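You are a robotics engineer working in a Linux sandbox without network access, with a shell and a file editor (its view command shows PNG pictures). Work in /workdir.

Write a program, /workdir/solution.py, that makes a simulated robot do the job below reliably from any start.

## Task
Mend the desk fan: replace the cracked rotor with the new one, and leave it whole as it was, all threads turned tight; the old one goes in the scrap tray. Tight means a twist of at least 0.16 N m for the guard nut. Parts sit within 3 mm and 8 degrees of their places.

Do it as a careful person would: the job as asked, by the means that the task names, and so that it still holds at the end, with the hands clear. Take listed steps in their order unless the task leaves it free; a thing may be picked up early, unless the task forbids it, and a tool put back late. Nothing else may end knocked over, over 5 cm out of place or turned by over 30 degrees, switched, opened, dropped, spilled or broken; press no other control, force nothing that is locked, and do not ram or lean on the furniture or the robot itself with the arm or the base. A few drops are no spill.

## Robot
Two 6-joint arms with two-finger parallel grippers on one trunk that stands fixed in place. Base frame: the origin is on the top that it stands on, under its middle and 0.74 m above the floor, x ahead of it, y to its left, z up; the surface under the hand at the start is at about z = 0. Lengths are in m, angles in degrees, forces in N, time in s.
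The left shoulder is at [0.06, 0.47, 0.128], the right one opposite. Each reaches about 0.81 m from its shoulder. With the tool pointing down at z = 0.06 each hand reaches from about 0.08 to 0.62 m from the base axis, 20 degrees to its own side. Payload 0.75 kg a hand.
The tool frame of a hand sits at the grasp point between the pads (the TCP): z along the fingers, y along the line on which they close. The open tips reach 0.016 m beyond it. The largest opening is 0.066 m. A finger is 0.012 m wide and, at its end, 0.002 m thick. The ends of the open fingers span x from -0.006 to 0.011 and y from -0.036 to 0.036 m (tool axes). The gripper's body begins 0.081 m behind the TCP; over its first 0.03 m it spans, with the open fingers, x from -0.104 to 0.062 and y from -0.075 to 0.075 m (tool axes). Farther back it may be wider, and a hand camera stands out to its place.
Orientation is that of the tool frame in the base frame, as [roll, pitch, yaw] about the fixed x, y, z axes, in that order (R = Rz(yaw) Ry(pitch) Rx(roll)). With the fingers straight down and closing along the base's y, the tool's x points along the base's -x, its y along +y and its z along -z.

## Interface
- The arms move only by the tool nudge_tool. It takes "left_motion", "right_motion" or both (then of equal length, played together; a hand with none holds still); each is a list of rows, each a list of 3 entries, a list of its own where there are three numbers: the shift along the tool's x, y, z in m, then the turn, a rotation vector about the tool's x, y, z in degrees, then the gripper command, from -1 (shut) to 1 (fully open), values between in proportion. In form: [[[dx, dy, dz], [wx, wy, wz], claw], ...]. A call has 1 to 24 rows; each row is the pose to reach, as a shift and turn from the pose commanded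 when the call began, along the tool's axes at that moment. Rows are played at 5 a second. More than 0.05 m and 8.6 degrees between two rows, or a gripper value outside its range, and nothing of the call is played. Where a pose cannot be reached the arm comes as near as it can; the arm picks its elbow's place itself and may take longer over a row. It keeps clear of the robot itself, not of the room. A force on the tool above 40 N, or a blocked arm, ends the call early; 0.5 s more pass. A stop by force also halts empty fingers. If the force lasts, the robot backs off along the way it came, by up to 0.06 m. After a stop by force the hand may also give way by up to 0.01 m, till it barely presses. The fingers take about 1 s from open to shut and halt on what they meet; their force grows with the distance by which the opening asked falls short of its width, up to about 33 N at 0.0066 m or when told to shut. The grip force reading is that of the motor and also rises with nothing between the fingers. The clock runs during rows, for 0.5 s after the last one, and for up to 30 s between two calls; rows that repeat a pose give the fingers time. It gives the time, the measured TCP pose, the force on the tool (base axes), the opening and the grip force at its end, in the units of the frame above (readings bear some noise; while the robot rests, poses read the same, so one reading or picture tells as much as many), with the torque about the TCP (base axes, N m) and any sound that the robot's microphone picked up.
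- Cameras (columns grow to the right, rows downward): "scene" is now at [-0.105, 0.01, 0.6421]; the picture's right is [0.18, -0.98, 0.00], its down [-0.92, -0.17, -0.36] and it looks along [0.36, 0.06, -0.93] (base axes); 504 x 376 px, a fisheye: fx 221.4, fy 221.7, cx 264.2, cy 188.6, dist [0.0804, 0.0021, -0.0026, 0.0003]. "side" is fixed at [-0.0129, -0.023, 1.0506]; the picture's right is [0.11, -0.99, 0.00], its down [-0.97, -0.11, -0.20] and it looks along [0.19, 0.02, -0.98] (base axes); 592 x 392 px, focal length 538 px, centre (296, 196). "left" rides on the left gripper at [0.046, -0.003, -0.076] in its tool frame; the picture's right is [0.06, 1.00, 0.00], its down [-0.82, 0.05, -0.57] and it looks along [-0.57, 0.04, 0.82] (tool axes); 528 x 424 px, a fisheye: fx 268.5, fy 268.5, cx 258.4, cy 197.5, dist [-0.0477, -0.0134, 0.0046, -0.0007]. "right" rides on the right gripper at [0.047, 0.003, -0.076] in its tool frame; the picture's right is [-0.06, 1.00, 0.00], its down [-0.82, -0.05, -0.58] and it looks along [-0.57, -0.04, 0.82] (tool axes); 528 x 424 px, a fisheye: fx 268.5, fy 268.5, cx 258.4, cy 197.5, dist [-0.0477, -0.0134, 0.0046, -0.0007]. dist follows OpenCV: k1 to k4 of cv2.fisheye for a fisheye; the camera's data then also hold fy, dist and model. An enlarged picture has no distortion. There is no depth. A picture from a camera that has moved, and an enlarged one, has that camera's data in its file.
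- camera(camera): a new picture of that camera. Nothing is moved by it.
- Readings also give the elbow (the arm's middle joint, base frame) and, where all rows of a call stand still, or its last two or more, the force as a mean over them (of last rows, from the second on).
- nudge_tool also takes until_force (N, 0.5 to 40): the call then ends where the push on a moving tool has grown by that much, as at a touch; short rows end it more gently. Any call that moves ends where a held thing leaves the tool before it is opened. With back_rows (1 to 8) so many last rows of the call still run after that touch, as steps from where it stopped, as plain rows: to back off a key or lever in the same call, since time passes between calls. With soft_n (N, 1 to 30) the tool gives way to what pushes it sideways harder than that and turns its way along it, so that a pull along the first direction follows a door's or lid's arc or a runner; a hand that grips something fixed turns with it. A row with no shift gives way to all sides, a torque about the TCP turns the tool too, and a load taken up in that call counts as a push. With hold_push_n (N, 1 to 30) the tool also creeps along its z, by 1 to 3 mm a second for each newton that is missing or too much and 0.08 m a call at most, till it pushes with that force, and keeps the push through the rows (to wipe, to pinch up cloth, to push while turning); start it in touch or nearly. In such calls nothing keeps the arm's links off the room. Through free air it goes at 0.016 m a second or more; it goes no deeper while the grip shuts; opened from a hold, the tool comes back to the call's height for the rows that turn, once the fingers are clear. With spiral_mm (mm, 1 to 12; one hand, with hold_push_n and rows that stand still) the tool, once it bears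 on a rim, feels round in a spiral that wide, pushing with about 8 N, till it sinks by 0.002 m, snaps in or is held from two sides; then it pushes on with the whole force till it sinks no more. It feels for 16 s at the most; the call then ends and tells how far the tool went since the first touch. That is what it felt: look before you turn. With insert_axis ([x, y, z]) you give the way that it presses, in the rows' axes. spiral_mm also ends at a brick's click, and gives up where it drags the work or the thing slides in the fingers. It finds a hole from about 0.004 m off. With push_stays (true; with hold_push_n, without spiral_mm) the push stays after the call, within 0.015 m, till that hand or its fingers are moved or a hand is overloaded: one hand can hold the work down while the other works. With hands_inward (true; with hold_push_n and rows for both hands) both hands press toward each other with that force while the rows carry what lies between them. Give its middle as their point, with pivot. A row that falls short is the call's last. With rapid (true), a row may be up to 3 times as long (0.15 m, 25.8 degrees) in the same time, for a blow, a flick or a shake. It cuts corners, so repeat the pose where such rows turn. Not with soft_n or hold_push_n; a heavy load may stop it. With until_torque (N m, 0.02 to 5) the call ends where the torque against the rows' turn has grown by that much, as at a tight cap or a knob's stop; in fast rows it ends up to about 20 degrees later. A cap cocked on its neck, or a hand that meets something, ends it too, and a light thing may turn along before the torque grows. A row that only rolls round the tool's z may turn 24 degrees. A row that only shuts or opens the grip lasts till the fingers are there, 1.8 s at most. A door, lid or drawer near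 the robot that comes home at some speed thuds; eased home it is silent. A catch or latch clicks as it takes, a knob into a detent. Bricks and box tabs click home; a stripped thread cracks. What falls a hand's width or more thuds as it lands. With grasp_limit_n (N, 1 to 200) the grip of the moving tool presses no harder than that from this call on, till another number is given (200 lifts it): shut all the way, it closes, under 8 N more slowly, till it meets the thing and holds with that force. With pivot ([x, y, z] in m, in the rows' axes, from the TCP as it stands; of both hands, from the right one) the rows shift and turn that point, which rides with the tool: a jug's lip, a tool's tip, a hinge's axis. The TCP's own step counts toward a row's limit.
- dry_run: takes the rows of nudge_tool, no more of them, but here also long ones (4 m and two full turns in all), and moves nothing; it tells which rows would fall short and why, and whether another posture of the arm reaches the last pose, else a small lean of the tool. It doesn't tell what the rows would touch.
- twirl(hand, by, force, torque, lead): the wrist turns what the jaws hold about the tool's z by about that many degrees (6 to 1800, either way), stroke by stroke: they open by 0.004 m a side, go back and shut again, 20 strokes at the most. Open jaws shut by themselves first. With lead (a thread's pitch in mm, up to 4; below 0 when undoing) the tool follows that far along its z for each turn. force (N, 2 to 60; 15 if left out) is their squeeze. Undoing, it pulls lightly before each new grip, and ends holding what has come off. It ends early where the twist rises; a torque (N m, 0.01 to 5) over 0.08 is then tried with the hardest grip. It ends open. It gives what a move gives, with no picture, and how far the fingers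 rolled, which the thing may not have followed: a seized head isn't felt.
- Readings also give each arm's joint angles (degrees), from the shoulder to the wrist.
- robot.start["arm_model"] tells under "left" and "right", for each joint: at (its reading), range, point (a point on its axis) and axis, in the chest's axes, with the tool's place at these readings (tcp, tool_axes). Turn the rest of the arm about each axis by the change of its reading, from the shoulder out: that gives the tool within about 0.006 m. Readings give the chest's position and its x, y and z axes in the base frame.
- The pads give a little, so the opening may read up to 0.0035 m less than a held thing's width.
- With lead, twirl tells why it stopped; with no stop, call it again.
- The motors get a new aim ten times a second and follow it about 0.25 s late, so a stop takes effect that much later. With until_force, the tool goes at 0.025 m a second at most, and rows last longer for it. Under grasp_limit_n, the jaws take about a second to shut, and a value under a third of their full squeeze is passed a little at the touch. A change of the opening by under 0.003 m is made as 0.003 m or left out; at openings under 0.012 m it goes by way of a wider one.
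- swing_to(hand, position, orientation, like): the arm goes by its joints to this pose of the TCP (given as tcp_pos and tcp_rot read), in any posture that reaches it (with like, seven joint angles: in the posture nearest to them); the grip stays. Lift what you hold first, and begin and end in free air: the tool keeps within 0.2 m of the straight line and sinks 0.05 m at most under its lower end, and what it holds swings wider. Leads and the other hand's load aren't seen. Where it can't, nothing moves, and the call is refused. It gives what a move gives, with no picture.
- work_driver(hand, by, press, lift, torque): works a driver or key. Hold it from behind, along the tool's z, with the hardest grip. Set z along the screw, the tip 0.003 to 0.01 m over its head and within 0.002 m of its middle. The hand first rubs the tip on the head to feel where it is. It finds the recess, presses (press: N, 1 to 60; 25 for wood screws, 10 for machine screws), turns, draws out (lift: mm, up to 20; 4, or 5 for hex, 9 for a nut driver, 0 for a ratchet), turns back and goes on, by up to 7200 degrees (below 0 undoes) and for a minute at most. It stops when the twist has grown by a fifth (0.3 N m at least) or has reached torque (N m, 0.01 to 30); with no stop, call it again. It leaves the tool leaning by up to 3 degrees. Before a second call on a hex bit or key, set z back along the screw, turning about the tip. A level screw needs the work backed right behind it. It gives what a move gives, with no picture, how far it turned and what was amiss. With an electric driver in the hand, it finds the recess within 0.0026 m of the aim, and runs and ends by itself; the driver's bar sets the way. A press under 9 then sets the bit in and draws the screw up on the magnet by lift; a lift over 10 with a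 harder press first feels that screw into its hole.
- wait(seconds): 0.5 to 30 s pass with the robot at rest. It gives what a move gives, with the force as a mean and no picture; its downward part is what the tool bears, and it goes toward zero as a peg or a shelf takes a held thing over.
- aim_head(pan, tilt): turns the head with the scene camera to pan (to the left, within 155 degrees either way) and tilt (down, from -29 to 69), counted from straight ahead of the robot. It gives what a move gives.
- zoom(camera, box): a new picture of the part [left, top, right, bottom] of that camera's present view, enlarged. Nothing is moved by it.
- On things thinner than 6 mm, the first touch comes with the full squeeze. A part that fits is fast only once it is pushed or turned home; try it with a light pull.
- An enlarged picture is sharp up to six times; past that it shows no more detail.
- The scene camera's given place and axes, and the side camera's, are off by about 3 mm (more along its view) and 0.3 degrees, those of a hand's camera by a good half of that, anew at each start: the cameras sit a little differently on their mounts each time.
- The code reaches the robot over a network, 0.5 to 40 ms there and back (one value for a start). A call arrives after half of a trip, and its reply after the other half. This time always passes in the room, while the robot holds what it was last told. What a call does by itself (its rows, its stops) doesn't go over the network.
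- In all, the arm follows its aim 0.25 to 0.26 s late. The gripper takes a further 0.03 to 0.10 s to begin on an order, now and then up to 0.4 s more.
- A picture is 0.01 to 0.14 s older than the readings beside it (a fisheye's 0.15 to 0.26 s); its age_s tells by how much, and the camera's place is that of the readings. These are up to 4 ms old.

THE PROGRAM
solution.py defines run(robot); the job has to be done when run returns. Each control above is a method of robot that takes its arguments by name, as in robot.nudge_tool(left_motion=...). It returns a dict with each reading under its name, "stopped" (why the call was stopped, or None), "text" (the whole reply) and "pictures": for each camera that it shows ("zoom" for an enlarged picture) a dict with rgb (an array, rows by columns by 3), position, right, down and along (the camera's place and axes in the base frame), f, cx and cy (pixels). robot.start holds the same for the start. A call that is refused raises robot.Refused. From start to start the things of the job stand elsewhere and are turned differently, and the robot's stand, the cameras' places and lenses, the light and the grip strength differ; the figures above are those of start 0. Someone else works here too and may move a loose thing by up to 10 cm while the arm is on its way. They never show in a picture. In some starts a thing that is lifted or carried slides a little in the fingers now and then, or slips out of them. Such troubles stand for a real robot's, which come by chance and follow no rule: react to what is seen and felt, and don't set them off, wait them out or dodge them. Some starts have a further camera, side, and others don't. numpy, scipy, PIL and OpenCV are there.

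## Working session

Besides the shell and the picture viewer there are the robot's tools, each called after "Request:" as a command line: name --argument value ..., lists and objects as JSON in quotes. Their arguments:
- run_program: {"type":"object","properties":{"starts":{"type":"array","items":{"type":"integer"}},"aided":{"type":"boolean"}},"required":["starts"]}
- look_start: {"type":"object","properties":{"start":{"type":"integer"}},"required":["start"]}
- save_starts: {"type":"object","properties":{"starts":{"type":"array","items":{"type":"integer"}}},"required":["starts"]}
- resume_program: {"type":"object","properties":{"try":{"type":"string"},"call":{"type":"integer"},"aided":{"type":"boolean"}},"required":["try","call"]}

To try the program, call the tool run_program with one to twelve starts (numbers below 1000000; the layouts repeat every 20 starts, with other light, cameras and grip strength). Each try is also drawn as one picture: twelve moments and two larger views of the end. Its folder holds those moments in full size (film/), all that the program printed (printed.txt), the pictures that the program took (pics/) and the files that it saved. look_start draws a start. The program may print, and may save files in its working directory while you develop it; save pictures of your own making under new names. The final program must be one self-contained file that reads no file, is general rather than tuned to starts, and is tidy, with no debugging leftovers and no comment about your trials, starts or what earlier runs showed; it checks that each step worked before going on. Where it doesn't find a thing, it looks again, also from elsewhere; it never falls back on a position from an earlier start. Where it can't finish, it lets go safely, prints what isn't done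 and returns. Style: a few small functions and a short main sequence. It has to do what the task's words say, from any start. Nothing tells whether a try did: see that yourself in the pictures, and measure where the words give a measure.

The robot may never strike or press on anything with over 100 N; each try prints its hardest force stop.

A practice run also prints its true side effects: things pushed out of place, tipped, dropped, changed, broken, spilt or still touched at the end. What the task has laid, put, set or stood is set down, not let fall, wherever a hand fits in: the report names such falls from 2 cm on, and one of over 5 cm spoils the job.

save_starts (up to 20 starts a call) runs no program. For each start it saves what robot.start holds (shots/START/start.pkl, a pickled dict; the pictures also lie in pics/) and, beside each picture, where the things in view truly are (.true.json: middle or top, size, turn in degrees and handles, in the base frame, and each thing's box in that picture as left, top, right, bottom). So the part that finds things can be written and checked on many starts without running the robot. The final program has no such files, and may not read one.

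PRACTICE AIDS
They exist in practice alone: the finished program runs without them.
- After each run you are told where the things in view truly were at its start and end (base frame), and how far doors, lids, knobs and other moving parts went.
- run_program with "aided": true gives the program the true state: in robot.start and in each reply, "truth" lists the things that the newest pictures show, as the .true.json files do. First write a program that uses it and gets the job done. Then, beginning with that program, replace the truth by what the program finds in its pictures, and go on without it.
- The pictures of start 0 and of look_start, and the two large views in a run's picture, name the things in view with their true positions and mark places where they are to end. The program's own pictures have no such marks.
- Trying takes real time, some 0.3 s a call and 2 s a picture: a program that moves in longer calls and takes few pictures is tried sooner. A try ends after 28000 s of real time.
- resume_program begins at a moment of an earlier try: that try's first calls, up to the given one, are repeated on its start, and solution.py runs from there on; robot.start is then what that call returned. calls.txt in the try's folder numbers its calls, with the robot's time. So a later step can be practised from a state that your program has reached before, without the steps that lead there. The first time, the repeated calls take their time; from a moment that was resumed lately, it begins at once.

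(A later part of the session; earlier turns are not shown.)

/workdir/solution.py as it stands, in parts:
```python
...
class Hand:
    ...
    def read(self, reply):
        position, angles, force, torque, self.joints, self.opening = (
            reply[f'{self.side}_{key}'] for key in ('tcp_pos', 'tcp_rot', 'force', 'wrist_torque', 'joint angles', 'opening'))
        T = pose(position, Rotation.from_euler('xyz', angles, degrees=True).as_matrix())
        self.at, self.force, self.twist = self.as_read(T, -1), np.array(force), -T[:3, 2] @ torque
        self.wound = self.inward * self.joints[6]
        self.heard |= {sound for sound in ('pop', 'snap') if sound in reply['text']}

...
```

```bash
cd /workdir; cat src/5_steps.py; cat dev/mk.py
```

```text
# ---------------------------------------------------------------- Handling

SEATED = 90  # a nut that stops with more degrees than this to go has snagged
TIGHT = 0.27  # the twist to read on a nut: 0.16 N m, the wrist's friction and a margin
SEAT = pose(UP * -0.034)  # the rotor's pose in the fan's frame
FOOT = 0.06  # the radius of the fan's foot
FARTHEST = 0.54  # from its shoulder, of a hand that stands upright over the fan
BULK = np.array([*product(np.linspace(-0.104, 0.062, 5), (-0.075, 0, 0.075), [-0.066]), (0, 0.03, 0.01), (0, -0.03, 0.01)])  # of a gripper
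PROBES = np.array([(0, 0, 0), (1, 0, 0), (-0.5, 0.87, 0), (-0.5, -0.87, 0)])  # the ways to feel for a fit


def close_in(hand, part, T, goal, heights):
    """Brings the load, or the empty tool, down by these heights over goal, which is given in the part's frame.
    Gives the part's pose as measured on the way."""
    hand.travel(above(T @ goal, heights[0]))
    T = hand.measure(part, T, 0.025, 12, 0.012, 4)
    if part.size > BROAD:
        T = hand.level_by(T)
    for height in heights[1:]:
        hand.settle(above(T @ goal, height), 0.0007 + height / 20)
        T = hand.measure(part, T)
    return T


def grasp_of(part, lean=0):
    """The tool's pose on a part, in that part's frame."""
    return pose(UP * (part.grip - 0.016)) @ hand_down(90, lean) @ pose((-0.002, 0, -0.016))


def take(hand, part, T, grasp):
    hand.spread(part.width + 0.022)
    T = close_in(hand, part, T, grasp, (0.06, 0.02))
    hand.settle(T @ grasp)
    hand.shut(part.width)
    hand.carry(part, T)
    hand.lift(0.02)
    hand.check_load()


def pick_up(hand, part, T, lean=0):
    askew = hand.heading(T) - bearing(T[:, 1])
    rest = wrapped(askew, part.period or 1)
    take(hand, part, T @ spin(askew - rest), spin(0 if part is GUARD else rest) @ grasp_of(part, lean))


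def set_down(hand, spot, holder=None):
    """Stands the load on spot. A part that is to hold it there is measured on the way."""
    T = hand.put[hand.load.name] = hand.facing(above(spot, hand.load.rest))
    hand.travel(above(T, 0.046))
    if holder:
        T[:2, 3] = hand.measure(holder, spot, 0.02, 6, 0.012, 4)[:2, 3]
        hand.settle(above(T, 0.046), 0.004)
    hand.check_load()
    hand.settle(above(T, 0.024), 0.004)
    hand.touch_down()
    log('  down', f1(offset(hand.at @ hand.held, T) * K6), hand.force)  #DEV
    hand.release()
    watch(hand, True)  #DEV


def fetch(bench, hand, part, T, seat, lean=0):
    """Picks up the part at T for its seat in the open fan, and gives the fan's pose. The part will hide the fan, so
    the empty hand measures that first."""
    hand.spread(OPEN)
    fan = close_in(hand, HOUSING, bench.fan, seat @ grasp_of(part, lean), (0.06, 0.03))
    tilt = hand.tilt
    pick_up(hand, part, T, lean)
    hand.set_tilt(tilt)
    return fan


def clear_away(bench):
    """Lets go of the fan, stands what the hands carry on the mat, and parks them."""
    for hand in bench.hands:
        if hand.load and abs(hand.opening - hand.load.width) > 0.004:
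            hand.unload()
        if hand.at[2, 3] < LOW and hand.load:
            hand.relax()
            hand.lift(0.03)
        elif hand.at[2, 3] < LOW:
            hand.release()
    bench.sync()
    for hand in bench.hands:
        if hand.load:
            set_down(hand, bench.free_spot(hand, GUARD_ROOM if hand.load.size > BROAD else NUT_ROOM))
            hand.park()


def land(hand, part, T, goal, height, stalls, doubt=0.0):
    """Lowers the load from that height onto goal, and gives the part's pose. If the load is seen to rest aside or too
    high, it is lowered anew, off to one side by doubt."""
    hand.heard = set()
    for aside, probe in zip((0.0015, 0.0018, 0.0021, 0.0024), doubt * PROBES):
        hand.settle(above(T @ goal, height + 0.003), 0.0012)
        T = hand.measure(part, T, rise=0.001, tilt=0.3)
        hand.settle(above(T @ goal @ pose(probe), height), 0.0007)
        for high in (0.0025, 0.0035, 0.0045):
            hand.touch_down(stalls)
            if 'snap' in hand.heard:
                return T
            hand.check_load()
            gap = (hand.at @ hand.held - T @ goal)[2, 3]
            log('  gap %.1f' % (gap * 1000))  #DEV
            if gap < high:
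                T = hand.measure(part, above(T, gap - 0.0006), rise=0.0003, tilt=0.3)
                log('  misfit', f1((inv(T @ goal) @ hand.at @ hand.held)[:3, 3] * 1000), hand.force)  #DEV
                watch(hand, True)  #DEV
                if apart(hand.at @ hand.held, T @ goal) < aside + doubt:
                    return T
                break
    raise Trouble(f'the {hand.load.name} does not go on')


# ---------------------------------------------------------------- The fan's place

def slide_fan(bench, step):
    """Shifts and turns the covered fan by the guard's knob."""
    hand, grasp = bench.nearer_hand(bench.fan), grasp_of(GUARD)
    hand.spread(GUARD.width + 0.022)
    hand.settle(close_in(hand, bench.outline(), bench.fan, grasp, (0.06, 0.02)) @ grasp)
    hand.shut(GUARD.width)
    end = moved(hand.at, step)
    for _ in range(2):
        hand.follow([moved(hand.aim, offset(end, hand.at) * [1, 1, 0, 0, 0, 1])], 0.004)
        log('  slid', f1(step * K6), f1(offset(hand.at, end) * K6), hand.force)  #DEV
        watch(hand, True)  #DEV
    hand.release()
    bench.find_fan()


def draw_near(bench):
    """Slides the fan as little as need be, if a hand could not stand upright on a stud or on the knob."""
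    def beyond(fan):
        return max(bench.nearer_hand(fan).reach(fan), *(bench.hand_at(x).reach(fan @ pose((x, 0, 0))) for x in (-STUD, STUD))) - FARTHEST
    if beyond(bench.fan) > 0:
        steps = [np.array([0.007 * x, 0.007 * y, 0, 0, 0, 4 * a]) for x, y, a in product(range(-4, 5), repeat=3)]
        slide_fan(bench, min(steps, key=lambda s: 5 * max(beyond(moved(bench.fan, s)), -0.015) + norm([*s[:2], s[5] / 600])))


def put_back(bench):
    """Slides the fan back toward where it stood, if the work has moved it much."""
    step = offset(bench.home, bench.fan)
    if norm(step[:2]) > 0.025 or abs(step[5]) > 15:
        slide_fan(bench, 0.7 * step)
    bench.park()


# ---------------------------------------------------------------- The nuts
# A lug's frame is the fan's, moved to the stud.

def lift_off(bench, hand, x, lug):
    """Lifts the nut in the fingers and carries it; but if the fan is seen to hang on, puts it back."""
    part, start, aim = behind(about(bench.outline(studs=[-x]), x), pose(UP * 0.016), 0.016), hand.at, hand.aim
    lug = pose((*start[:2, 3], lug[2, 3]), lug[:3, :3])
    hand.lift(0.026)
    view, rise = hand.look(), (hand.at - start)[2, 3]
    tipped = pose((*hand.at[:2, 3], lug[2, 3] + rise), lug[:3, :3] @ turn([0, -np.sign(x) * np.degrees(rise / (STUD + FOOT)), 0]))
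    standing, hanging = (fit(view, part, T, 0.01, 18, 0.004, 3)[1] for T in (lug, tipped))
    log('  behind', 'standing %.2f hanging %.2f' % (standing, hanging))  #DEV
    watch(hand, True)  #DEV
    if hanging > max(standing, FAIR):
        hand.follow([aim], 0.004)
        raise Trouble('the nut is still on its thread')
    hand.carry(NUT, hand.at @ inv(pose(UP * NUT.grip) @ hand_down(0)))
    bench.on_fan.remove(x)


def reach_nut(bench, hand, x):
    """Brings the open fingers round the nut on the stud at x; gives the pose of its lug."""
    grasp = pose(UP * (NUT.grip + bench.height(x))) @ hand_down(90)
    hand.spread(NUT.width + 0.02)
    lug = close_in(hand, about(bench.outline(), x), bench.fan @ pose((x, 0, 0)), grasp, (0.06, 0.025))
    if fit(hand.look(), NUT, above(lug, bench.height(x)), 0.004)[1] < FAIR:
        bench.on_fan.remove(x)
        raise Trouble('the nut is not on its stud')
    hand.settle(lug @ grasp, 0.003)
    return lug


def stroke(hand, degrees, rate=22, **options):
    """Centres on the nut, takes it with the wrist wound back, and turns it; above 0 does it up. Gives the turn made.
    Undoing, it pulls lightly, or the rising nut would rock the fan and walk it over the mat."""
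    hand.relax()
    hand.spread(NUT.width + 0.013)
    nut = hand.at[:3, 3] - UP * NUT.grip
    hand.follow([hand.raised(hand.aim, 2.5)])
    hand.roll((140 if degrees > 0 else -WOUND) - degrees - hand.wound)
    nut = hand.measure(NUT, pose(nut) @ spin(bearing(hand.at[:, 0])), 0.008)
    hand.settle(above(nut, NUT.grip) @ hand_down(180) @ pose(-ROLL_AXIS))
    hand.shut(NUT.width)
    if degrees < 0:
        hand.follow([hand.pushing(hand.aim, 6 * UP)])
    start = hand.wound
    hand.roll(degrees, rate, PITCH, **options)
    log('  stroke', '%.0f' % degrees, 'j7', hand.wound, 'twist %.2f' % hand.twist, f1(hand.at[:3, 3] * 1000), hand.opening, hand.force)  #DEV
    return hand.wound - start


def tighten(hand):
    """Turns on by small steps; whether the twist has come up to TIGHT."""
    for _ in range(15):
        hand.roll(2)
        log('  tighten', hand.wound, 'twist %.2f' % hand.twist, hand.opening)  #DEV
        if hand.twist > TIGHT:
            return True
    return False


def remove_nut(bench, x):
    hand = bench.hand_at(x)
    if x in bench.on_fan:
        draw_near(bench)
        spot = bench.free_spot(hand, NUT_ROOM)
        lug = reach_nut(bench, hand, x)
        for goal in np.arange(THREAD + 140, bench.undone[x] + 20, -2 * WOUND)[::-1]:
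            bench.undone[x] -= stroke(hand, bench.undone[x] - goal)
        bench.undone[x] = THREAD - 40
        lift_off(bench, hand, x, lug)
        set_down(hand, spot)
    if bench.search(NUT_LIES, [bench.fan @ pose((x, 0, 0.006))], hand)[1][2, 3] > 0.05:
        bench.on_fan.add(x)
        raise Trouble('the nut has fallen back onto its stud')


def handy(bench, hand, T):
    """Whether the tool at T suits the arm and keeps clear of the fan."""
    points = apply(T, BULK)
    clear = np.all((points[:, 2] > 0.105) | (norm(points[:, :2] - bench.fan[:2, 3], axis=1) > 0.105))
    return clear and hand.at_ease(T) and abs(wrapped(hand.heading(T) - bearing(-T[:, 0]))) < 140


def pick_up_nut(bench, hand, x):
    """Picks up the nut from straight above. If it has fallen over or is hard to reach, the hand first takes it
    leaning, and lets it go on a free spot, tipped as near upright as it can."""
    for _ in range(4):
        lie, T = bench.search(NUT_LIES, [bench.fan @ pose((x, 0, 0.006))], hand)
        T, yaws = (T, (0, 180)) if lie.period else (T @ spin(hand.heading(T) - bearing(T[:, 1])), (0, 45, -45, 90, -90, 135, -135))
        ways = [(spin(yaw) @ grasp_of(lie, lean), lean, end) for lean in (0, 33, -33) for yaw in yaws for end in (lean, 0, 47)]
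        ways = [(grasp, lean, pose(rotation=(hand_down(0, end) @ inv(grasp))[:3, :3])) for grasp, lean, end in ways if handy(bench, hand, T @ grasp)]
        if not ways:
            raise Trouble('the nut lies out of reach')
        grasp, lean, tip = min(ways, key=lambda way: round(tilt_of(way[2] @ tipped(90 * NUT_LIES.index(lie)))))
        log('  lie', NUT_LIES.index(lie), 'lean', lean, 'left %.0f' % tilt_of(tip @ tipped(90 * NUT_LIES.index(lie))))  #DEV
        if lie is NUT and not lean:
            return take(hand, NUT, T, grasp)
        spot = bench.free_spot(hand, GUARD_ROOM)
        take(hand, lie, T, grasp)
        hand.carry(placed(lie, tip), hand.at @ hand.held @ inv(tip))
        set_down(hand, spot)
    raise Trouble('the nut does not stay upright')


def start_nut(bench, hand, x):
    """Sets the nut on its stud and gives it its first turn."""
    pick_up_nut(bench, hand, x)
    part, lug, tip = about(bench.outline(), x), bench.fan @ pose((x, 0, 0)), pose(UP * 0.006)
    across = hand.heading(lug) - bearing(lug[:, 1])
    lug = close_in(hand, part, lug, inv(lug) @ hand.facing(lug @ tip, [across]), (0.06, 0.03, 0.015))
    tip = inv(lug) @ hand.facing(lug @ tip, [-WOUND])
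    hand.roll(-WOUND - hand.wound)
    lug = land(hand, part, lug, tip, 0.005, 1)
    hand.follow([hand.pushing(hand.aim, -2 * UP)], 0.003)
    centre = hand.held[:3, 3]
    hand.unload()
    bench.on_fan.add(x)
    bench.undone[x] = THREAD - 2 * WOUND
    hand.roll(WOUND - hand.wound, 8, PITCH, centre)
    return lug


def fit_nut(bench, x):
    draw_near(bench)
    hand = bench.hand_at(x)
    lug = (reach_nut if x in bench.on_fan else start_nut)(bench, hand, x)
    while (turned := stroke(hand, 280, 12, until_torque=0.14)) > 270:
        bench.undone[x] -= turned
        if bench.undone[x] < -THREAD / 2:
            bench.undone[x] = 0
            lift_off(bench, hand, x, lug)
            raise Trouble('the nut has missed its thread')
    bench.undone[x] -= turned
    tight = bench.undone[x] < SEATED and tighten(hand)
    log('  undone', bench.undone[x])  #DEV
    hand.release()
    watch(hand, True)  #DEV
    if bench.undone[x] > SEATED and turned < 140:
        bench.find_fan()
        remove_nut(bench, x)
    if not tight:
        raise Trouble('the nut does not get tight on its seat')


# ---------------------------------------------------------------- The guard

def remove_guard(bench):
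    if bench.covered:
        draw_near(bench)
        hand = bench.nearer_hand(bench.fan)
        spot = bench.free_spot(hand, GUARD_ROOM)
        take(hand, GUARD, bench.fan, grasp_of(GUARD))
        set_down(hand, spot)
    bench.find(GUARD)


def fit_guard(bench):
    if bench.covered:
        remove_guard(bench)
        bench.find_fan()
    guard = bench.find(GUARD)
    hand = min(bench.hands, key=lambda hand: max(hand.reach(guard), hand.reach(bench.fan)))
    fan = fetch(bench, hand, GUARD, guard, np.eye(4))
    hand.travel(above(fan, 0.05))
    hand.check_load()
    for probe in 0.001 * PROBES:
        hand.settle(above(fan, 0.03), 0.001)
        fan = hand.measure(HOUSING, fan, 0.004, 0, 0.001, 0.3)
        hand.settle(above(fan @ pose(probe), 0.015), 0.0007)
        hand.touch_down()
        hand.check_load()
        log('  rel', f1(offset(hand.at @ hand.held, fan) * K6), hand.force)  #DEV
        if (hand.at @ hand.held - fan)[2, 3] < 0.007:
            break
    else:
        raise Trouble('the guard stands on its studs')
    hand.release()
    guard = inv(fan) @ hand.measure(GUARD, fan, 0.01, 6, 0.01, 4)
    log('  rel', f1(offset(guard, np.eye(4)) * K6))  #DEV
    watch(hand, True)  #DEV
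    if guard[2, 3] > 0.004 or tilt_of(guard) > 2:
        raise Trouble('the guard is not down over its studs')


# ---------------------------------------------------------------- The rotors

def pulling_grasps(bench):
    """The right hand's grasp on the housing's wall, clear of the lugs and the switch, and the left hand's on the hub."""
    wall, hub = pose((0.0725, -0.009, -0.019)) @ hand_down(90, -40) @ pose(-UP * 0.016), SEAT @ spin(-32) @ grasp_of(OLD_ROTOR, 25)
    pairs = [(spin(a) @ wall, spin(a) @ hub) for a in (-60, 30, -40, -120) if abs(wrapped(bearing(bench.fan[:, 0]) + a + 138)) < 48]
    return min(pairs, key=lambda pair: sum(hand.lean_for(above(bench.fan @ T, 0.02))**2 for hand, T in zip((bench.right, bench.left), pair)))


def pull_rotor(bench):
    """The right hand pinches the housing's wall and bears down while the left draws the rotor off its shaft."""
    holder, puller = bench.right, bench.left
    wall, hub = pulling_grasps(bench)
    holder.spread(OPEN)
    fan = close_in(holder, HOUSING, bench.fan, wall, (0.06, 0.03))
    holder.spread(0.016)
    holder.settle(fan @ wall, 0.0015)
    holder.shut(0.004)
    watch(holder, True)  #DEV
    puller.spread(OLD_ROTOR.width + 0.02)
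    fan = close_in(puller, HOUSING, bench.fan, hub, (0.07, 0.03))
    rotor = puller.measure(OLD_ROTOR, fan @ SEAT, 0.002, 60, 0.001, 0.5)
    puller.settle(fan @ hub)
    puller.shut(OLD_ROTOR.width)
    start, hold, pull, puller.heard = puller.at, holder.aim, puller.pushing(puller.aim, puller.force * [1, 1, 0]), set()
    for force in range(8, 50, 3):
        play({holder: [holder.pushing(hold, -min(force + 4, 17) * UP)] * 2, puller: [puller.pushing(pull, force * UP)] * 2})
        log('  pull', force, f1(offset(puller.at, start) * K6), puller.force, '|', f1(offset(holder.at, hold) * K6), holder.force)  #DEV
        if 'pop' in puller.heard or (puller.at - start)[2, 3] > 0.015:
            break
    if 'pop' not in puller.heard:
        play({holder: [hold] * 3, puller: [pull] * 3})
        raise Trouble('the rotor does not come off')
    puller.carry(OLD_ROTOR, puller.at @ inv(start) @ rotor)
    bench.on_fan.remove('cracked rotor')
    puller.follow([above(pull, 0.03)], 0.01)
    log('  popped', f1(offset(puller.at, start) * K6), puller.force)  #DEV
    holder.release()
    holder.follow([holder.aim @ pose(-UP * 0.04)])
    puller.lift(start[2, 3] + 0.055 - puller.at[2, 3])
    puller.check_load()


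def scrap_rotor(bench):
    hand, tray = bench.left, bench.find(TRAY)
    if 'cracked rotor' in bench.on_fan:
        pull_rotor(bench)
    elif apart(rotor := bench.find(OLD_ROTOR, above(bench.fan @ SEAT, 0.008)), tray) > 0.03:
        pick_up(hand, OLD_ROTOR, rotor)
    if hand.load:
        set_down(hand, tray, TRAY)
    if apart(bench.find(OLD_ROTOR), bench.find(TRAY)) > 0.03:
        raise Trouble('the cracked rotor is not in the tray')


def press_home(hand):
    start = hand.aim
    for force in range(3, 33, 3):
        if 'snap' in hand.heard:
            return
        hand.follow([hand.pushing(start, -force * UP)], 0.004)
        log('  press', force, f1(offset(hand.at, start) * K6), hand.force)  #DEV
    raise Trouble('the rotor does not snap home')


def fit_rotor(bench):
    hand = bench.right
    if 'new rotor' in bench.on_fan:
        return
    seat = SEAT @ spin(hand.heading(bench.fan) - bearing(bench.fan[:, 1]))
    fan = fetch(bench, hand, NEW_ROTOR, bench.find(NEW_ROTOR, above(bench.fan @ SEAT, 0.008)), seat, np.clip(150 * (hand.reach(bench.fan) - 0.5), 0, 20))
    seat = inv(fan) @ hand.facing(fan @ SEAT)
    hand.travel(above(fan @ seat, 0.06))
    hand.check_load()
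    hand.settle(above(fan @ seat, 0.04), 0.002)
    fan = hand.measure(HOUSING, fan, rise=0.002, tilt=0.5)
    try:
        land(hand, HOUSING, fan, seat, 0.023, 2, 0.002)
        press_home(hand)
    finally:
        if 'snap' in hand.heard:
            hand.unload()
            bench.on_fan.add('new rotor')
    hand.release()
    watch(hand, True)  #DEV


# ---------------------------------------------------------------- The job

STEPS = (('taking the right nut off', remove_nut, STUD), ('taking the left nut off', remove_nut, -STUD),
         ('taking the guard off', remove_guard), ('scrapping the cracked rotor', scrap_rotor),
         ('fitting the new rotor', fit_rotor), ('fitting the guard', fit_guard),
         ('doing up the right nut', fit_nut, STUD), ('doing up the left nut', fit_nut, -STUD),
         ('leaving the fan in its place', put_back))


def works(bench, name, action, *details):
    try:
        action(bench, *details)
        return True
    except (Trouble, bench.robot.Refused) as trouble:
        print(f'Trouble in {name}: {trouble}')
        log('TROUBLE', name, trouble)  #DEV
        return False


def attempt(bench, name, step, *details):
    """Tries a step up to five times, each time with free hands and a new look at the fan."""
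    for _ in range(5):
        if works(bench, name, Bench.find_fan) and works(bench, name, step, *details):
            return True
        any(works(bench, 'clearing away', clear_away) for _ in range(3))
    return False


def run(robot):
    bench = Bench(robot)
    first = restore(bench)  #DEV
    for done, step in enumerate(STEPS):
        if done < first: continue  #DEV
        snapshot(bench, done, step[0])  #DEV
        if not attempt(bench, *step):
            print('Not done:', ', '.join(name for name, *_ in STEPS[done:]))
            return
    print('The fan is mended.')
"""mk.py [final | RUN STEP] [stop=N]: builds solution.py"""
import sys, glob, re, pickle
args = [a for a in sys.argv[1:] if '=' not in a]; opts = [a for a in sys.argv[1:] if '=' in a]
text = '\n\n'.join(open(f).read() for f in sorted(glob.glob('/workdir/src/*.py')))
if args == ['final']:
    text = ''.join(l for l in text.splitlines(True) if not l.rstrip().endswith('#DEV'))
else:
    text += '\n\n' + open('/workdir/dev/hooks.py').read()
    if args:
        run = glob.glob(f'/workdir/runs/{args[0]}')[0].split('/')[-1]
        text += f'RESUME = {run!r}, {args[1]}\n'
        print('resume', run, 'call', pickle.load(open(f'/workdir/runs/{run}/state{args[1]}.pkl', 'rb'))[0])
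    for o in opts: text += o + '\n'
compile(text, 'solution.py', 'exec')
open('/workdir/solution.py', 'w').write(text)
```

```bash
cd /workdir; cp -r src bak/src054_untested; python3 - <<'E'
import glob
text = '\n\n'.join(open(f).read() for f in sorted(glob.glob('/workdir/bak/src053/*.py')))
text = ''.join(l for l in text.splitlines(True) if not l.rstrip().endswith('#DEV'))
compile(text,'s','exec'); open('/workdir/solution.py','w').write(text); open('/workdir/bak/final053.py','w').write(text)
E
grep -n "log(\|watch(\|DEBUG" solution.py; wc solution.py; cat dev/hooks.py; cat dev/x_creep.py | head -60; cat dev/sum.py
```

```text
 1152  6630 51428 solution.py
DEBUG = {}
K6 = np.array([1000, 1000, 1000, 1, 1, 1])
np.set_printoptions(precision=4, suppress=True, linewidth=200)
FITS = []
QUIET = False
TAPE = None
RESUME = None
STOP_AT = 99
def f1(x): return '[' + ' '.join('%.1f' % v for v in x) + ']'
def log(*a):
    if not QUIET: print('%4d %4.0f' % (TAPE.n, TAPE.time) if TAPE else '', *a, **({'file': TAPE.log, 'flush': True} if TAPE and TAPE.live else {}))
def overlay(view, dbg, text):
    im = np.clip(view.rgb, 0, 255).astype(np.uint8)
    im = cv2.resize(im, None, fx=2, fy=2, interpolation=cv2.INTER_CUBIC)
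    if 'uv' in dbg:
        for uv, n, s, m, st in zip(dbg['uv'], dbg['n'], dbg['shift'], dbg['miss'], dbg['strength']):
            q = (uv + n * (s - m) + .5) * 2 - .5
            cv2.circle(im, (int(round(q[0])), int(round(q[1]))), 2, (0, 255, 0) if abs(m) < 1 and st > .25 else (255, 0, 0), -1)
    cv2.putText(im, text, (5, 30), 0, 1, (255, 0, 255), 2)
    return im
def log_fit(view, part, guess, fits, spread):
    import os
    T, q = max(fits, key=lambda f: f[1].sum() - ((f[0] - guess)[2, 3] / spread[2])**2); q = q.mean(); DEBUG.clear()
    refine(view, T, part.edges, spread, T, (2,))
    n = TAPE.n if TAPE else 0
    if TAPE and TAPE.live:
        os.makedirs('fits', exist_ok=True)
        cv2.imwrite('fits/%04d_%s.jpg' % (n, part.name.replace(' ', '')), overlay(view, DEBUG, '%d %s %.2f' % (n, part.name, q))[..., ::-1])
    else:
        FITS.append((n, part, view, dict(DEBUG), guess, T, q))
    true = ''
    names = {'fan': 'desk fan', 'guard': 'fan guard', 'nut': 'guard nut'}
    c = [t for t in (TAPE.truth if TAPE else []) if t['name'] == names.get(part.name, part.name) and 'centre' in t]
    if c:
        t = min(c, key=lambda t: norm(np.array(t['centre']) - T[:3, 3]))
        true = 'TRUE %s y%s t%s' % (f1(np.array(t['centre']) * 1000), t.get('yaw'), t.get('tilt'))
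    log('  fit', part.name, view.hand.side[0] if view.hand else 'S', 'q %.2f' % q, 'n', len(DEBUG.get('uv', [])), 'd', f1(offset(T, guess) * K6), 'sd', f1(DEBUG.get('sd', np.zeros(6)) * K6), 'at', f1(T[:3, 3] * 1000), 'y%.0f t%.1f' % (bearing(T[:, 0]), tilt_of(T)), true)
PLAIN = ('left_', 'right_', 'chest', 'head', 'time_s', 'left joints', 'right joints', 'stops so far')
def packed(reply):
    r = dict(reply)
    r['pictures'] = {k: dict(p, rgb=cv2.imencode('.png', np.ascontiguousarray(p['rgb']))[1]) for k, p in (reply.get('pictures') or {}).items()}
    return r
def unpacked(r):
    return dict(r, pictures={k: dict(p, rgb=cv2.imdecode(p['rgb'], 1)) for k, p in r['pictures'].items()})
class Tape:
    live = True
    def __init__(self, robot):
        import pickle
        self.robot, self.Refused, self.n, self.time, self.truth = robot, robot.Refused, 0, 0, []
        self.file, self.log = open('tape.pkl', 'wb'), open('log.txt', 'w')
        self.start = robot.start; self.aided = 'truth' in robot.start
        if RESUME:
            self.start = unpacked(pickle.load(open(f'/workdir/runs/{RESUME[0]}/tape.pkl', 'rb')))
        pickle.dump(packed(self.start), self.file)
    def __getattr__(self, name):
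        import pickle
        def call(**kw):
            reply = getattr(self.robot, name)(**kw)
            self.n += 1; self.time = reply.get('time_s') or self.time
            if reply.get('pictures'): self.truth = reply.get('truth') or []
            pickle.dump((self.n, name, kw, packed(reply)), self.file); self.file.flush()
            extra = [l for l in reply['text'].split('\n') if l and not l.startswith(PLAIN)]
            if extra and name not in ('camera', 'zoom'): log('  !!', name, extra)
            return reply
        return call
WATCH = False
def watch(hand, always=False):
    if (WATCH or always) and TAPE.aided:
        TAPE.camera(camera=hand.side)
        log('    true', [(t['name'][-5:], t['centre'], t['yaw'], t['tilt']) for t in TAPE.truth if 'centre' in t and 'goal' not in t['name'] and (t['name'] == 'desk fan' or norm(np.array(t['centre']) - hand.at[:3, 3]) < .08)])
KEEP = ('robot', 'other', 'hands', 'left', 'right', 'load')
def snapshot(bench, done, name):
    import pickle
    if done >= STOP_AT: raise SystemExit
    log('==== step', done, name)
    if TAPE.live: pickle.dump((TAPE.n, [{k: v for k, v in vars(o).items() if k not in KEEP} for o in (bench, *bench.hands)]), open(f'state{done}.pkl', 'wb'))
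def restore(bench):
    import pickle
    if not RESUME: return 0
    TAPE.n, states = pickle.load(open(f'/workdir/runs/{RESUME[0]}/state{RESUME[1]}.pkl', 'rb'))
    for o, s in zip((bench, *bench.hands), states): vars(o).update(s)
    return RESUME[1]
_run = run
def run(robot):
    global TAPE
    TAPE = Tape(robot)
    try:
        _run(TAPE)
    except SystemExit:
        pass
    except Exception:
        import traceback; log(traceback.format_exc()); print('CRASH', TAPE.n, traceback.format_exc().strip().split('\n')[-1][:200])
        for c in ('scene', 'left', 'right'): TAPE.camera(camera=c)
def camera_pose(picture):
    axes = np.array([picture['right'], picture['down'], picture['along']]).T
    return pose(picture['position'], Rotation.from_matrix(axes).as_matrix())
def fan_true():
    TAPE.camera(camera='scene')
    f = [t for t in TAPE.truth if t['name'] == 'desk fan'][0]
    return np.r_[np.array(f['centre'][:2]) * 1000, f['yaw']]
def stroke(hand, degrees, grip=FIRM, press=0, rate=22):
    hand.spread(NUT.width + 0.013)
    nut = hand.at[:3, 3] - UP * NUT.grip
    hand.follow([hand.raised(hand.aim, 2.5)])
    hand.roll((140 if degrees > 0 else -WOUND) - degrees - hand.wound)
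    nut = hand.measure(NUT, pose(nut) @ spin(bearing(hand.at[:, 0])), 0.008, rise=0.006)
    hand.settle(above(nut, NUT.grip) @ hand_down(180) @ pose(-ROLL_AXIS))
    hand.shut(NUT.width, grip)
    z = hand.at[2, 3]
    if press: hand.follow([hand.pushing(hand.aim, press)])
    hand.roll(degrees, rate, PITCH)
    f = [t for t in TAPE.robot.camera(camera='scene')['truth'] if t['name'] == 'desk fan'][0]
    log('  stroke', degrees, 'dz %.1f' % (1000 * (hand.at[2, 3] - z)), 'twist %.2f' % hand.twist, 'tilt', f['tilt'], f['centre'], f['yaw'], hand.force)
    if press: hand.follow([hand.pushing(hand.aim, -press)])
def remove_nut(bench, x):
    hand = bench.right if x > 0 else bench.left
    bench.free_spot(hand, NUT_ROOM)
    lug = reach_nut(bench, hand, x)
    stroke(hand, -330)
    for kw in VARIANTS:
        a = fan_true(); stroke(hand, -305, **kw); stroke(hand, -305, **kw); b = fan_true(); stroke(hand, 305, **kw); stroke(hand, 305, **kw); c = fan_true()
        log('CREEP', kw, 'undo', f1(b - a), 'do', f1(c - b))
    hand.release()
    raise SystemExit
STEPS = (('left', remove_nut, -STUD),)
def attempt(bench, name, step, *details):
    return works(bench, name, Bench.find_fan) and works(bench, name, step, *details)
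VARIANTS = [dict(press=-3), dict(press=-6), {}, dict(press=-9), dict(press=3)]
"""sum.py RUNPREFIX: key numbers of each try"""
import sys, glob, re
for d in sorted(glob.glob(f'/workdir/runs/{sys.argv[1]}*'), key=lambda d: (d.split('_')[0], int(d.split('start')[1]))):
    L = open(d + '/log.txt').read().split('\n'); out = []; low = []; tw = []
    for i, l in enumerate(L):
        if 'heard: pop' in l: out.append('pop@' + L[i + 1].split()[3])
        if 'heard: snap' in l: out.append('snap@' + L[i + 1].split()[3])
        elif 'heard' in l and 'pop' not in l: out.append('HEARD ' + l.split()[0] + l.split('heard')[1][:40])
        if 'tighten' in l: tw.append(l.split('twist ')[1].split()[0].replace('0.', '.'))
        if '  undone' in l: out.append('undone %.0f [%s]' % (float(l.split()[-1]), ' '.join(tw))); tw = []
        if 'TROUBLE' in l: out.append('\n    ' + l.strip()[:150] + '\n   ')
        if 'passed its limit' in l: out.append('FORCE@' + l.split()[0])
        m = re.search(r'fit (.*) (\w) q ([\d.]+) n (\d+)', l)
        if m and float(m[3]) < .65: low.append(f'{l.split()[0]}:{m[1][-5:]}{m[2]}{m[3][1:]}')
    print(d.split('/')[-1], ' '.join(out)); 
    if len(sys.argv) > 2: print('    low', ' '.join(low))
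```

Request:
run_program --starts '[42,43]'

```text
start 42: the program ran to its end; ended at 1000 s after 651 calls; force stops 0; side effects: none; picture: runs/054_start42/film.png
truly, at the start (base frame, m): desk fan middle [0.278, -0.084, 0.053], turned -112.0 degrees; fan guard middle [0.278, -0.084, 0.104], turned -112.0 degrees; new rotor middle [0.443, -0.346, 0.014], turned -153.0 degrees; guard nut middle [0.312, -0.001, 0.106], turned -112.0 degrees; guard nut middle [0.244, -0.168, 0.106], turned -112.0 degrees; cracked rotor middle [0.276, -0.085, 0.078], turned -112.0 degrees; scrap tray top [0.21, 0.25, 0.004], turned -99.0 degrees; leaflet middle [0.529, -0.003, 0.133], turned -91.0 degrees; scrap tray middle [0.21, 0.25, 0.015], turned -99.0 degrees
truly, at the end (base frame, m): desk fan middle [0.277, -0.071, 0.053], turned -116.0 degrees; fan guard middle [0.277, -0.07, 0.104], turned -116.0 degrees; new rotor middle [0.275, -0.072, 0.078], turned -110.0 degrees; guard nut middle [0.316, 0.01, 0.107], turned 30.0 degrees; guard nut middle [0.238, -0.152, 0.107], turned 19.0 degrees; cracked rotor middle [0.208, 0.245, 0.018], turned -139.0 degrees; scrap tray top [0.21, 0.25, 0.004], turned -99.0 degrees; scrap tray middle [0.21, 0.25, 0.015], turned -99.0 degrees
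The fan is mended.

start 43: the program ran to its end; ended at 993 s after 638 calls; force stops 0; side effects: none; picture: runs/054_start43/film.png
truly, at the start (base frame, m): desk fan middle [0.201, -0.033, 0.053], turned -74.0 degrees; fan guard middle [0.201, -0.033, 0.104], turned -74.0 degrees; new rotor middle [0.147, -0.27, 0.014], turned -13.0 degrees; guard nut middle [0.177, 0.054, 0.106], turned -74.0 degrees; guard nut middle [0.226, -0.119, 0.106], turned -74.0 degrees; cracked rotor middle [0.2, -0.035, 0.078], turned -74.0 degrees; scrap tray top [0.199, 0.239, 0.004], turned -123.0 degrees; leaflet middle [0.51, 0.028, 0.133], turned -97.0 degrees; scrap tray middle [0.199, 0.239, 0.015], turned -123.0 degrees
truly, at the end (base frame, m): desk fan middle [0.203, -0.033, 0.053], turned -68.0 degrees; fan guard middle [0.203, -0.034, 0.104], turned -67.0 degrees; new rotor middle [0.204, -0.035, 0.078], turned -5.0 degrees; guard nut middle [0.169, 0.05, 0.106], turned 61.0 degrees; guard nut middle [0.237, -0.116, 0.106], turned 45.0 degrees; cracked rotor middle [0.197, 0.237, 0.018], turned -2.0 degrees; scrap tray top [0.199, 0.239, 0.004], turned -123.0 degrees; scrap tray middle [0.199, 0.239, 0.015], turned -123.0 degrees
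The fan is mended.
```

```bash
cd /workdir; python3 dev/mk.py; ls runs | tail -20
```

```text
052_start1
052_start19
052_start3
052_start4
052_start7
052_start8
053_start21
053_start24
053_start25
053_start29
053_start31
053_start32
053_start33
053_start34
053_start35
053_start36
053_start38
053_start41
054_start42
054_start43
```

View /workdir/runs/054_start42/film.png

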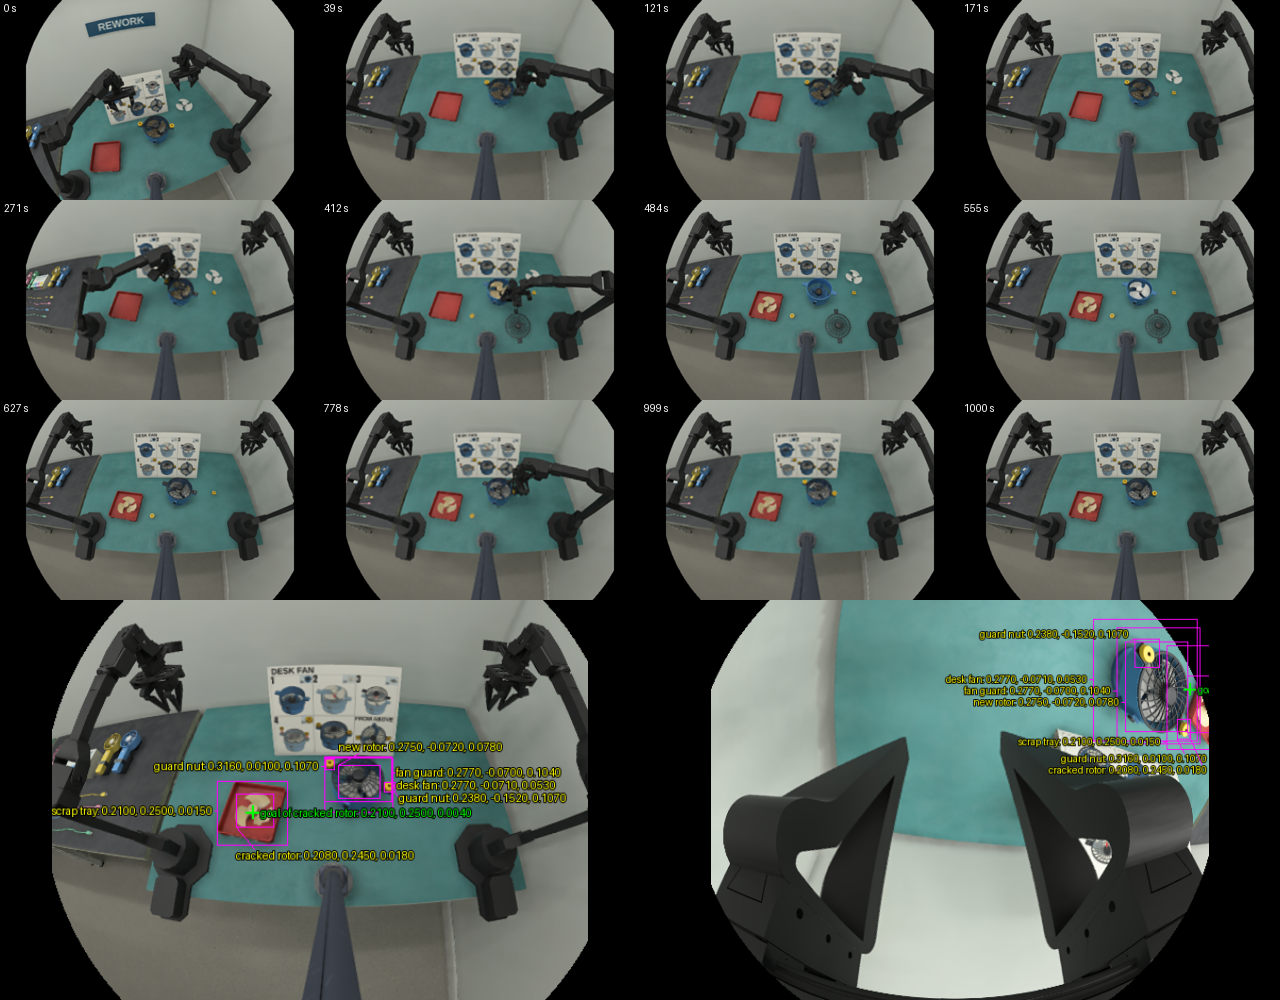

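Request:
run_program --starts '[44,47,50,57]' --aided true

```text
start 44: the program ran to its end; ended at 990 s after 653 calls; force stops 0; side effects: none; picture: runs/055_start44/film.png
truly, at the start (base frame, m): desk fan middle [0.343, -0.041, 0.053], turned -76.0 degrees; fan guard middle [0.343, -0.041, 0.104], turned -76.0 degrees; new rotor middle [0.203, -0.321, 0.014], turned -124.0 degrees; guard nut middle [0.322, 0.046, 0.106], turned -76.0 degrees; guard nut middle [0.364, -0.129, 0.106], turned -76.0 degrees; cracked rotor middle [0.342, -0.043, 0.078], turned -76.0 degrees; scrap tray top [0.194, 0.219, 0.004], turned -109.0 degrees; leaflet middle [0.587, -0.12, 0.133], turned -93.0 degrees; scrap tray middle [0.194, 0.219, 0.015], turned -109.0 degrees
truly, at the end (base frame, m): desk fan middle [0.334, -0.038, 0.053], turned -83.0 degrees; fan guard middle [0.334, -0.038, 0.104], turned -83.0 degrees; new rotor middle [0.332, -0.039, 0.078], turned -130.0 degrees; guard nut middle [0.322, 0.051, 0.107], turned 66.0 degrees; guard nut middle [0.346, -0.128, 0.107], turned 16.0 degrees; cracked rotor middle [0.197, 0.218, 0.018], turned -103.0 degrees; scrap tray top [0.195, 0.217, 0.004], turned -109.0 degrees; scrap tray middle [0.195, 0.217, 0.015], turned -109.0 degrees; leaflet middle [0.587, -0.12, 0.133], turned -93.0 degrees
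The fan is mended.

start 47: the program ran to its end; ended at 1060 s after 679 calls; force stops 0; side effects: none; picture: runs/055_start47/film.png
truly, at the start (base frame, m): desk fan middle [0.301, -0.021, 0.053], turned -90.0 degrees; fan guard middle [0.301, -0.021, 0.104], turned -90.0 degrees; new rotor middle [0.3, -0.237, 0.014], turned -80.0 degrees; guard nut middle [0.301, 0.069, 0.106], turned -90.0 degrees; guard nut middle [0.3, -0.111, 0.106], turned -90.0 degrees; cracked rotor middle [0.299, -0.023, 0.078], turned -90.0 degrees; scrap tray top [0.286, 0.254, 0.004], turned -111.0 degrees; scrap tray middle [0.286, 0.254, 0.015], turned -111.0 degrees; leaflet middle [0.511, -0.151, 0.133], turned -88.0 degrees
truly, at the end (base frame, m): desk fan middle [0.304, -0.02, 0.053], turned -88.0 degrees; fan guard middle [0.304, -0.019, 0.104], turned -88.0 degrees; new rotor middle [0.304, -0.022, 0.078], turned -60.0 degrees; guard nut middle [0.301, 0.07, 0.107], turned 30.0 degrees; guard nut middle [0.307, -0.11, 0.107], turned 46.0 degrees; cracked rotor middle [0.286, 0.254, 0.018], turned -80.0 degrees; scrap tray top [0.286, 0.254, 0.004], turned -111.0 degrees; scrap tray middle [0.286, 0.254, 0.015], turned -111.0 degrees; leaflet middle [0.511, -0.151, 0.133], turned -88.0 degrees
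The fan is mended.

start 50: the program ran to its end; ended at 985 s after 668 calls; force stops 4, the hardest at 45 N; side effects: none; picture: runs/055_start50/film.png
truly, at the start (base frame, m): desk fan middle [0.324, 0.072, 0.053], turned -89.0 degrees; fan guard middle [0.324, 0.072, 0.104], turned -89.0 degrees; new rotor middle [0.262, -0.215, 0.014], turned -103.0 degrees; guard nut middle [0.323, 0.162, 0.106], turned -89.0 degrees; guard nut middle [0.326, -0.018, 0.106], turned -89.0 degrees; cracked rotor middle [0.323, 0.07, 0.078], turned -89.0 degrees; scrap tray top [0.272, 0.305, 0.004], turned -85.0 degrees; leaflet middle [0.554, 0.089, 0.133], turned -87.0 degrees; scrap tray middle [0.272, 0.305, 0.015], turned -85.0 degrees
truly, at the end (base frame, m): desk fan middle [0.332, 0.061, 0.053], turned -88.0 degrees; fan guard middle [0.332, 0.06, 0.104], turned -88.0 degrees; new rotor middle [0.331, 0.059, 0.078], turned -93.0 degrees; guard nut middle [0.347, 0.587, 0.008], turned -28.0 degrees; guard nut middle [0.335, -0.029, 0.107], turned 11.0 degrees; cracked rotor middle [0.284, 0.302, 0.018], turned 24.0 degrees; scrap tray top [0.274, 0.304, 0.004], turned -85.0 degrees; scrap tray middle [0.274, 0.304, 0.015], turned -85.0 degrees; leaflet middle [0.553, 0.09, 0.133], turned -87.0 degrees
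Trouble in doing up the left nut: the nut is not where it was
Trouble in doing up the left nut: stopped in row 18 (left hand): the force on the tool passed its limit at 42 N (the readings are from after the stop); the commanded pose is now the measured one
Trouble in doing up the left nut: stopped in row 18 (left hand): the force on the tool passed its limit at 45 N (the readings are from after the stop); the commanded pose is now the measured one
Trouble in doing up the left nut: stopped in row 19 (left hand): the force on the tool passed its limit at 44 N (the readings are from after the stop); the commanded pose is now the measured one
Trouble in doing up the left nut: stopped in row 18 (left hand): the force on the tool passed its limit at 44 N (the readings are from after the stop); the commanded pose is now the measured one
Not done: doing up the left nut, leaving the fan in its place

start 57: the program ran to its end; ended at 1103 s after 794 calls; force stops 0; side effects: none; picture: runs/055_start57/film.png
truly, at the start (base frame, m): desk fan middle [0.318, -0.048, 0.053], turned -87.0 degrees; fan guard middle [0.318, -0.048, 0.104], turned -87.0 degrees; new rotor middle [0.217, -0.305, 0.014], turned 129.0 degrees; guard nut middle [0.314, 0.042, 0.106], turned -87.0 degrees; guard nut middle [0.322, -0.138, 0.106], turned -87.0 degrees; cracked rotor middle [0.317, -0.05, 0.078], turned -87.0 degrees; scrap tray top [0.162, 0.221, 0.004], turned -120.0 degrees; leaflet middle [0.563, -0.071, 0.133], turned -88.0 degrees; scrap tray middle [0.162, 0.221, 0.015], turned -120.0 degrees
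truly, at the end (base frame, m): desk fan middle [0.326, -0.048, 0.053], turned -81.0 degrees; fan guard middle [0.326, -0.049, 0.104], turned -81.0 degrees; new rotor middle [0.326, -0.046, 0.078], turned 141.0 degrees; guard nut middle [0.456, -0.023, 0.014], turned 164.0 degrees; guard nut middle [0.34, -0.137, 0.106], turned 32.0 degrees; cracked rotor middle [0.162, 0.222, 0.018], turned -152.0 degrees; scrap tray top [0.162, 0.221, 0.004], turned -120.0 degrees; scrap tray middle [0.162, 0.221, 0.015], turned -120.0 degrees
Trouble in doing up the left nut: the fan is not where it was
Trouble in clearing away: stopped in row 7 (left hand): the held thing left the tool; the commanded pose is now the measured one
Trouble in doing up the left nut: the nut is not to be seen
Trouble in doing up the left nut: the nut lies out of reach
Trouble in doing up the left nut: the nut is not to be seen
Trouble in doing up the left nut: the nut is not to be seen
Not done: doing up the left nut, leaving the fan in its place
```

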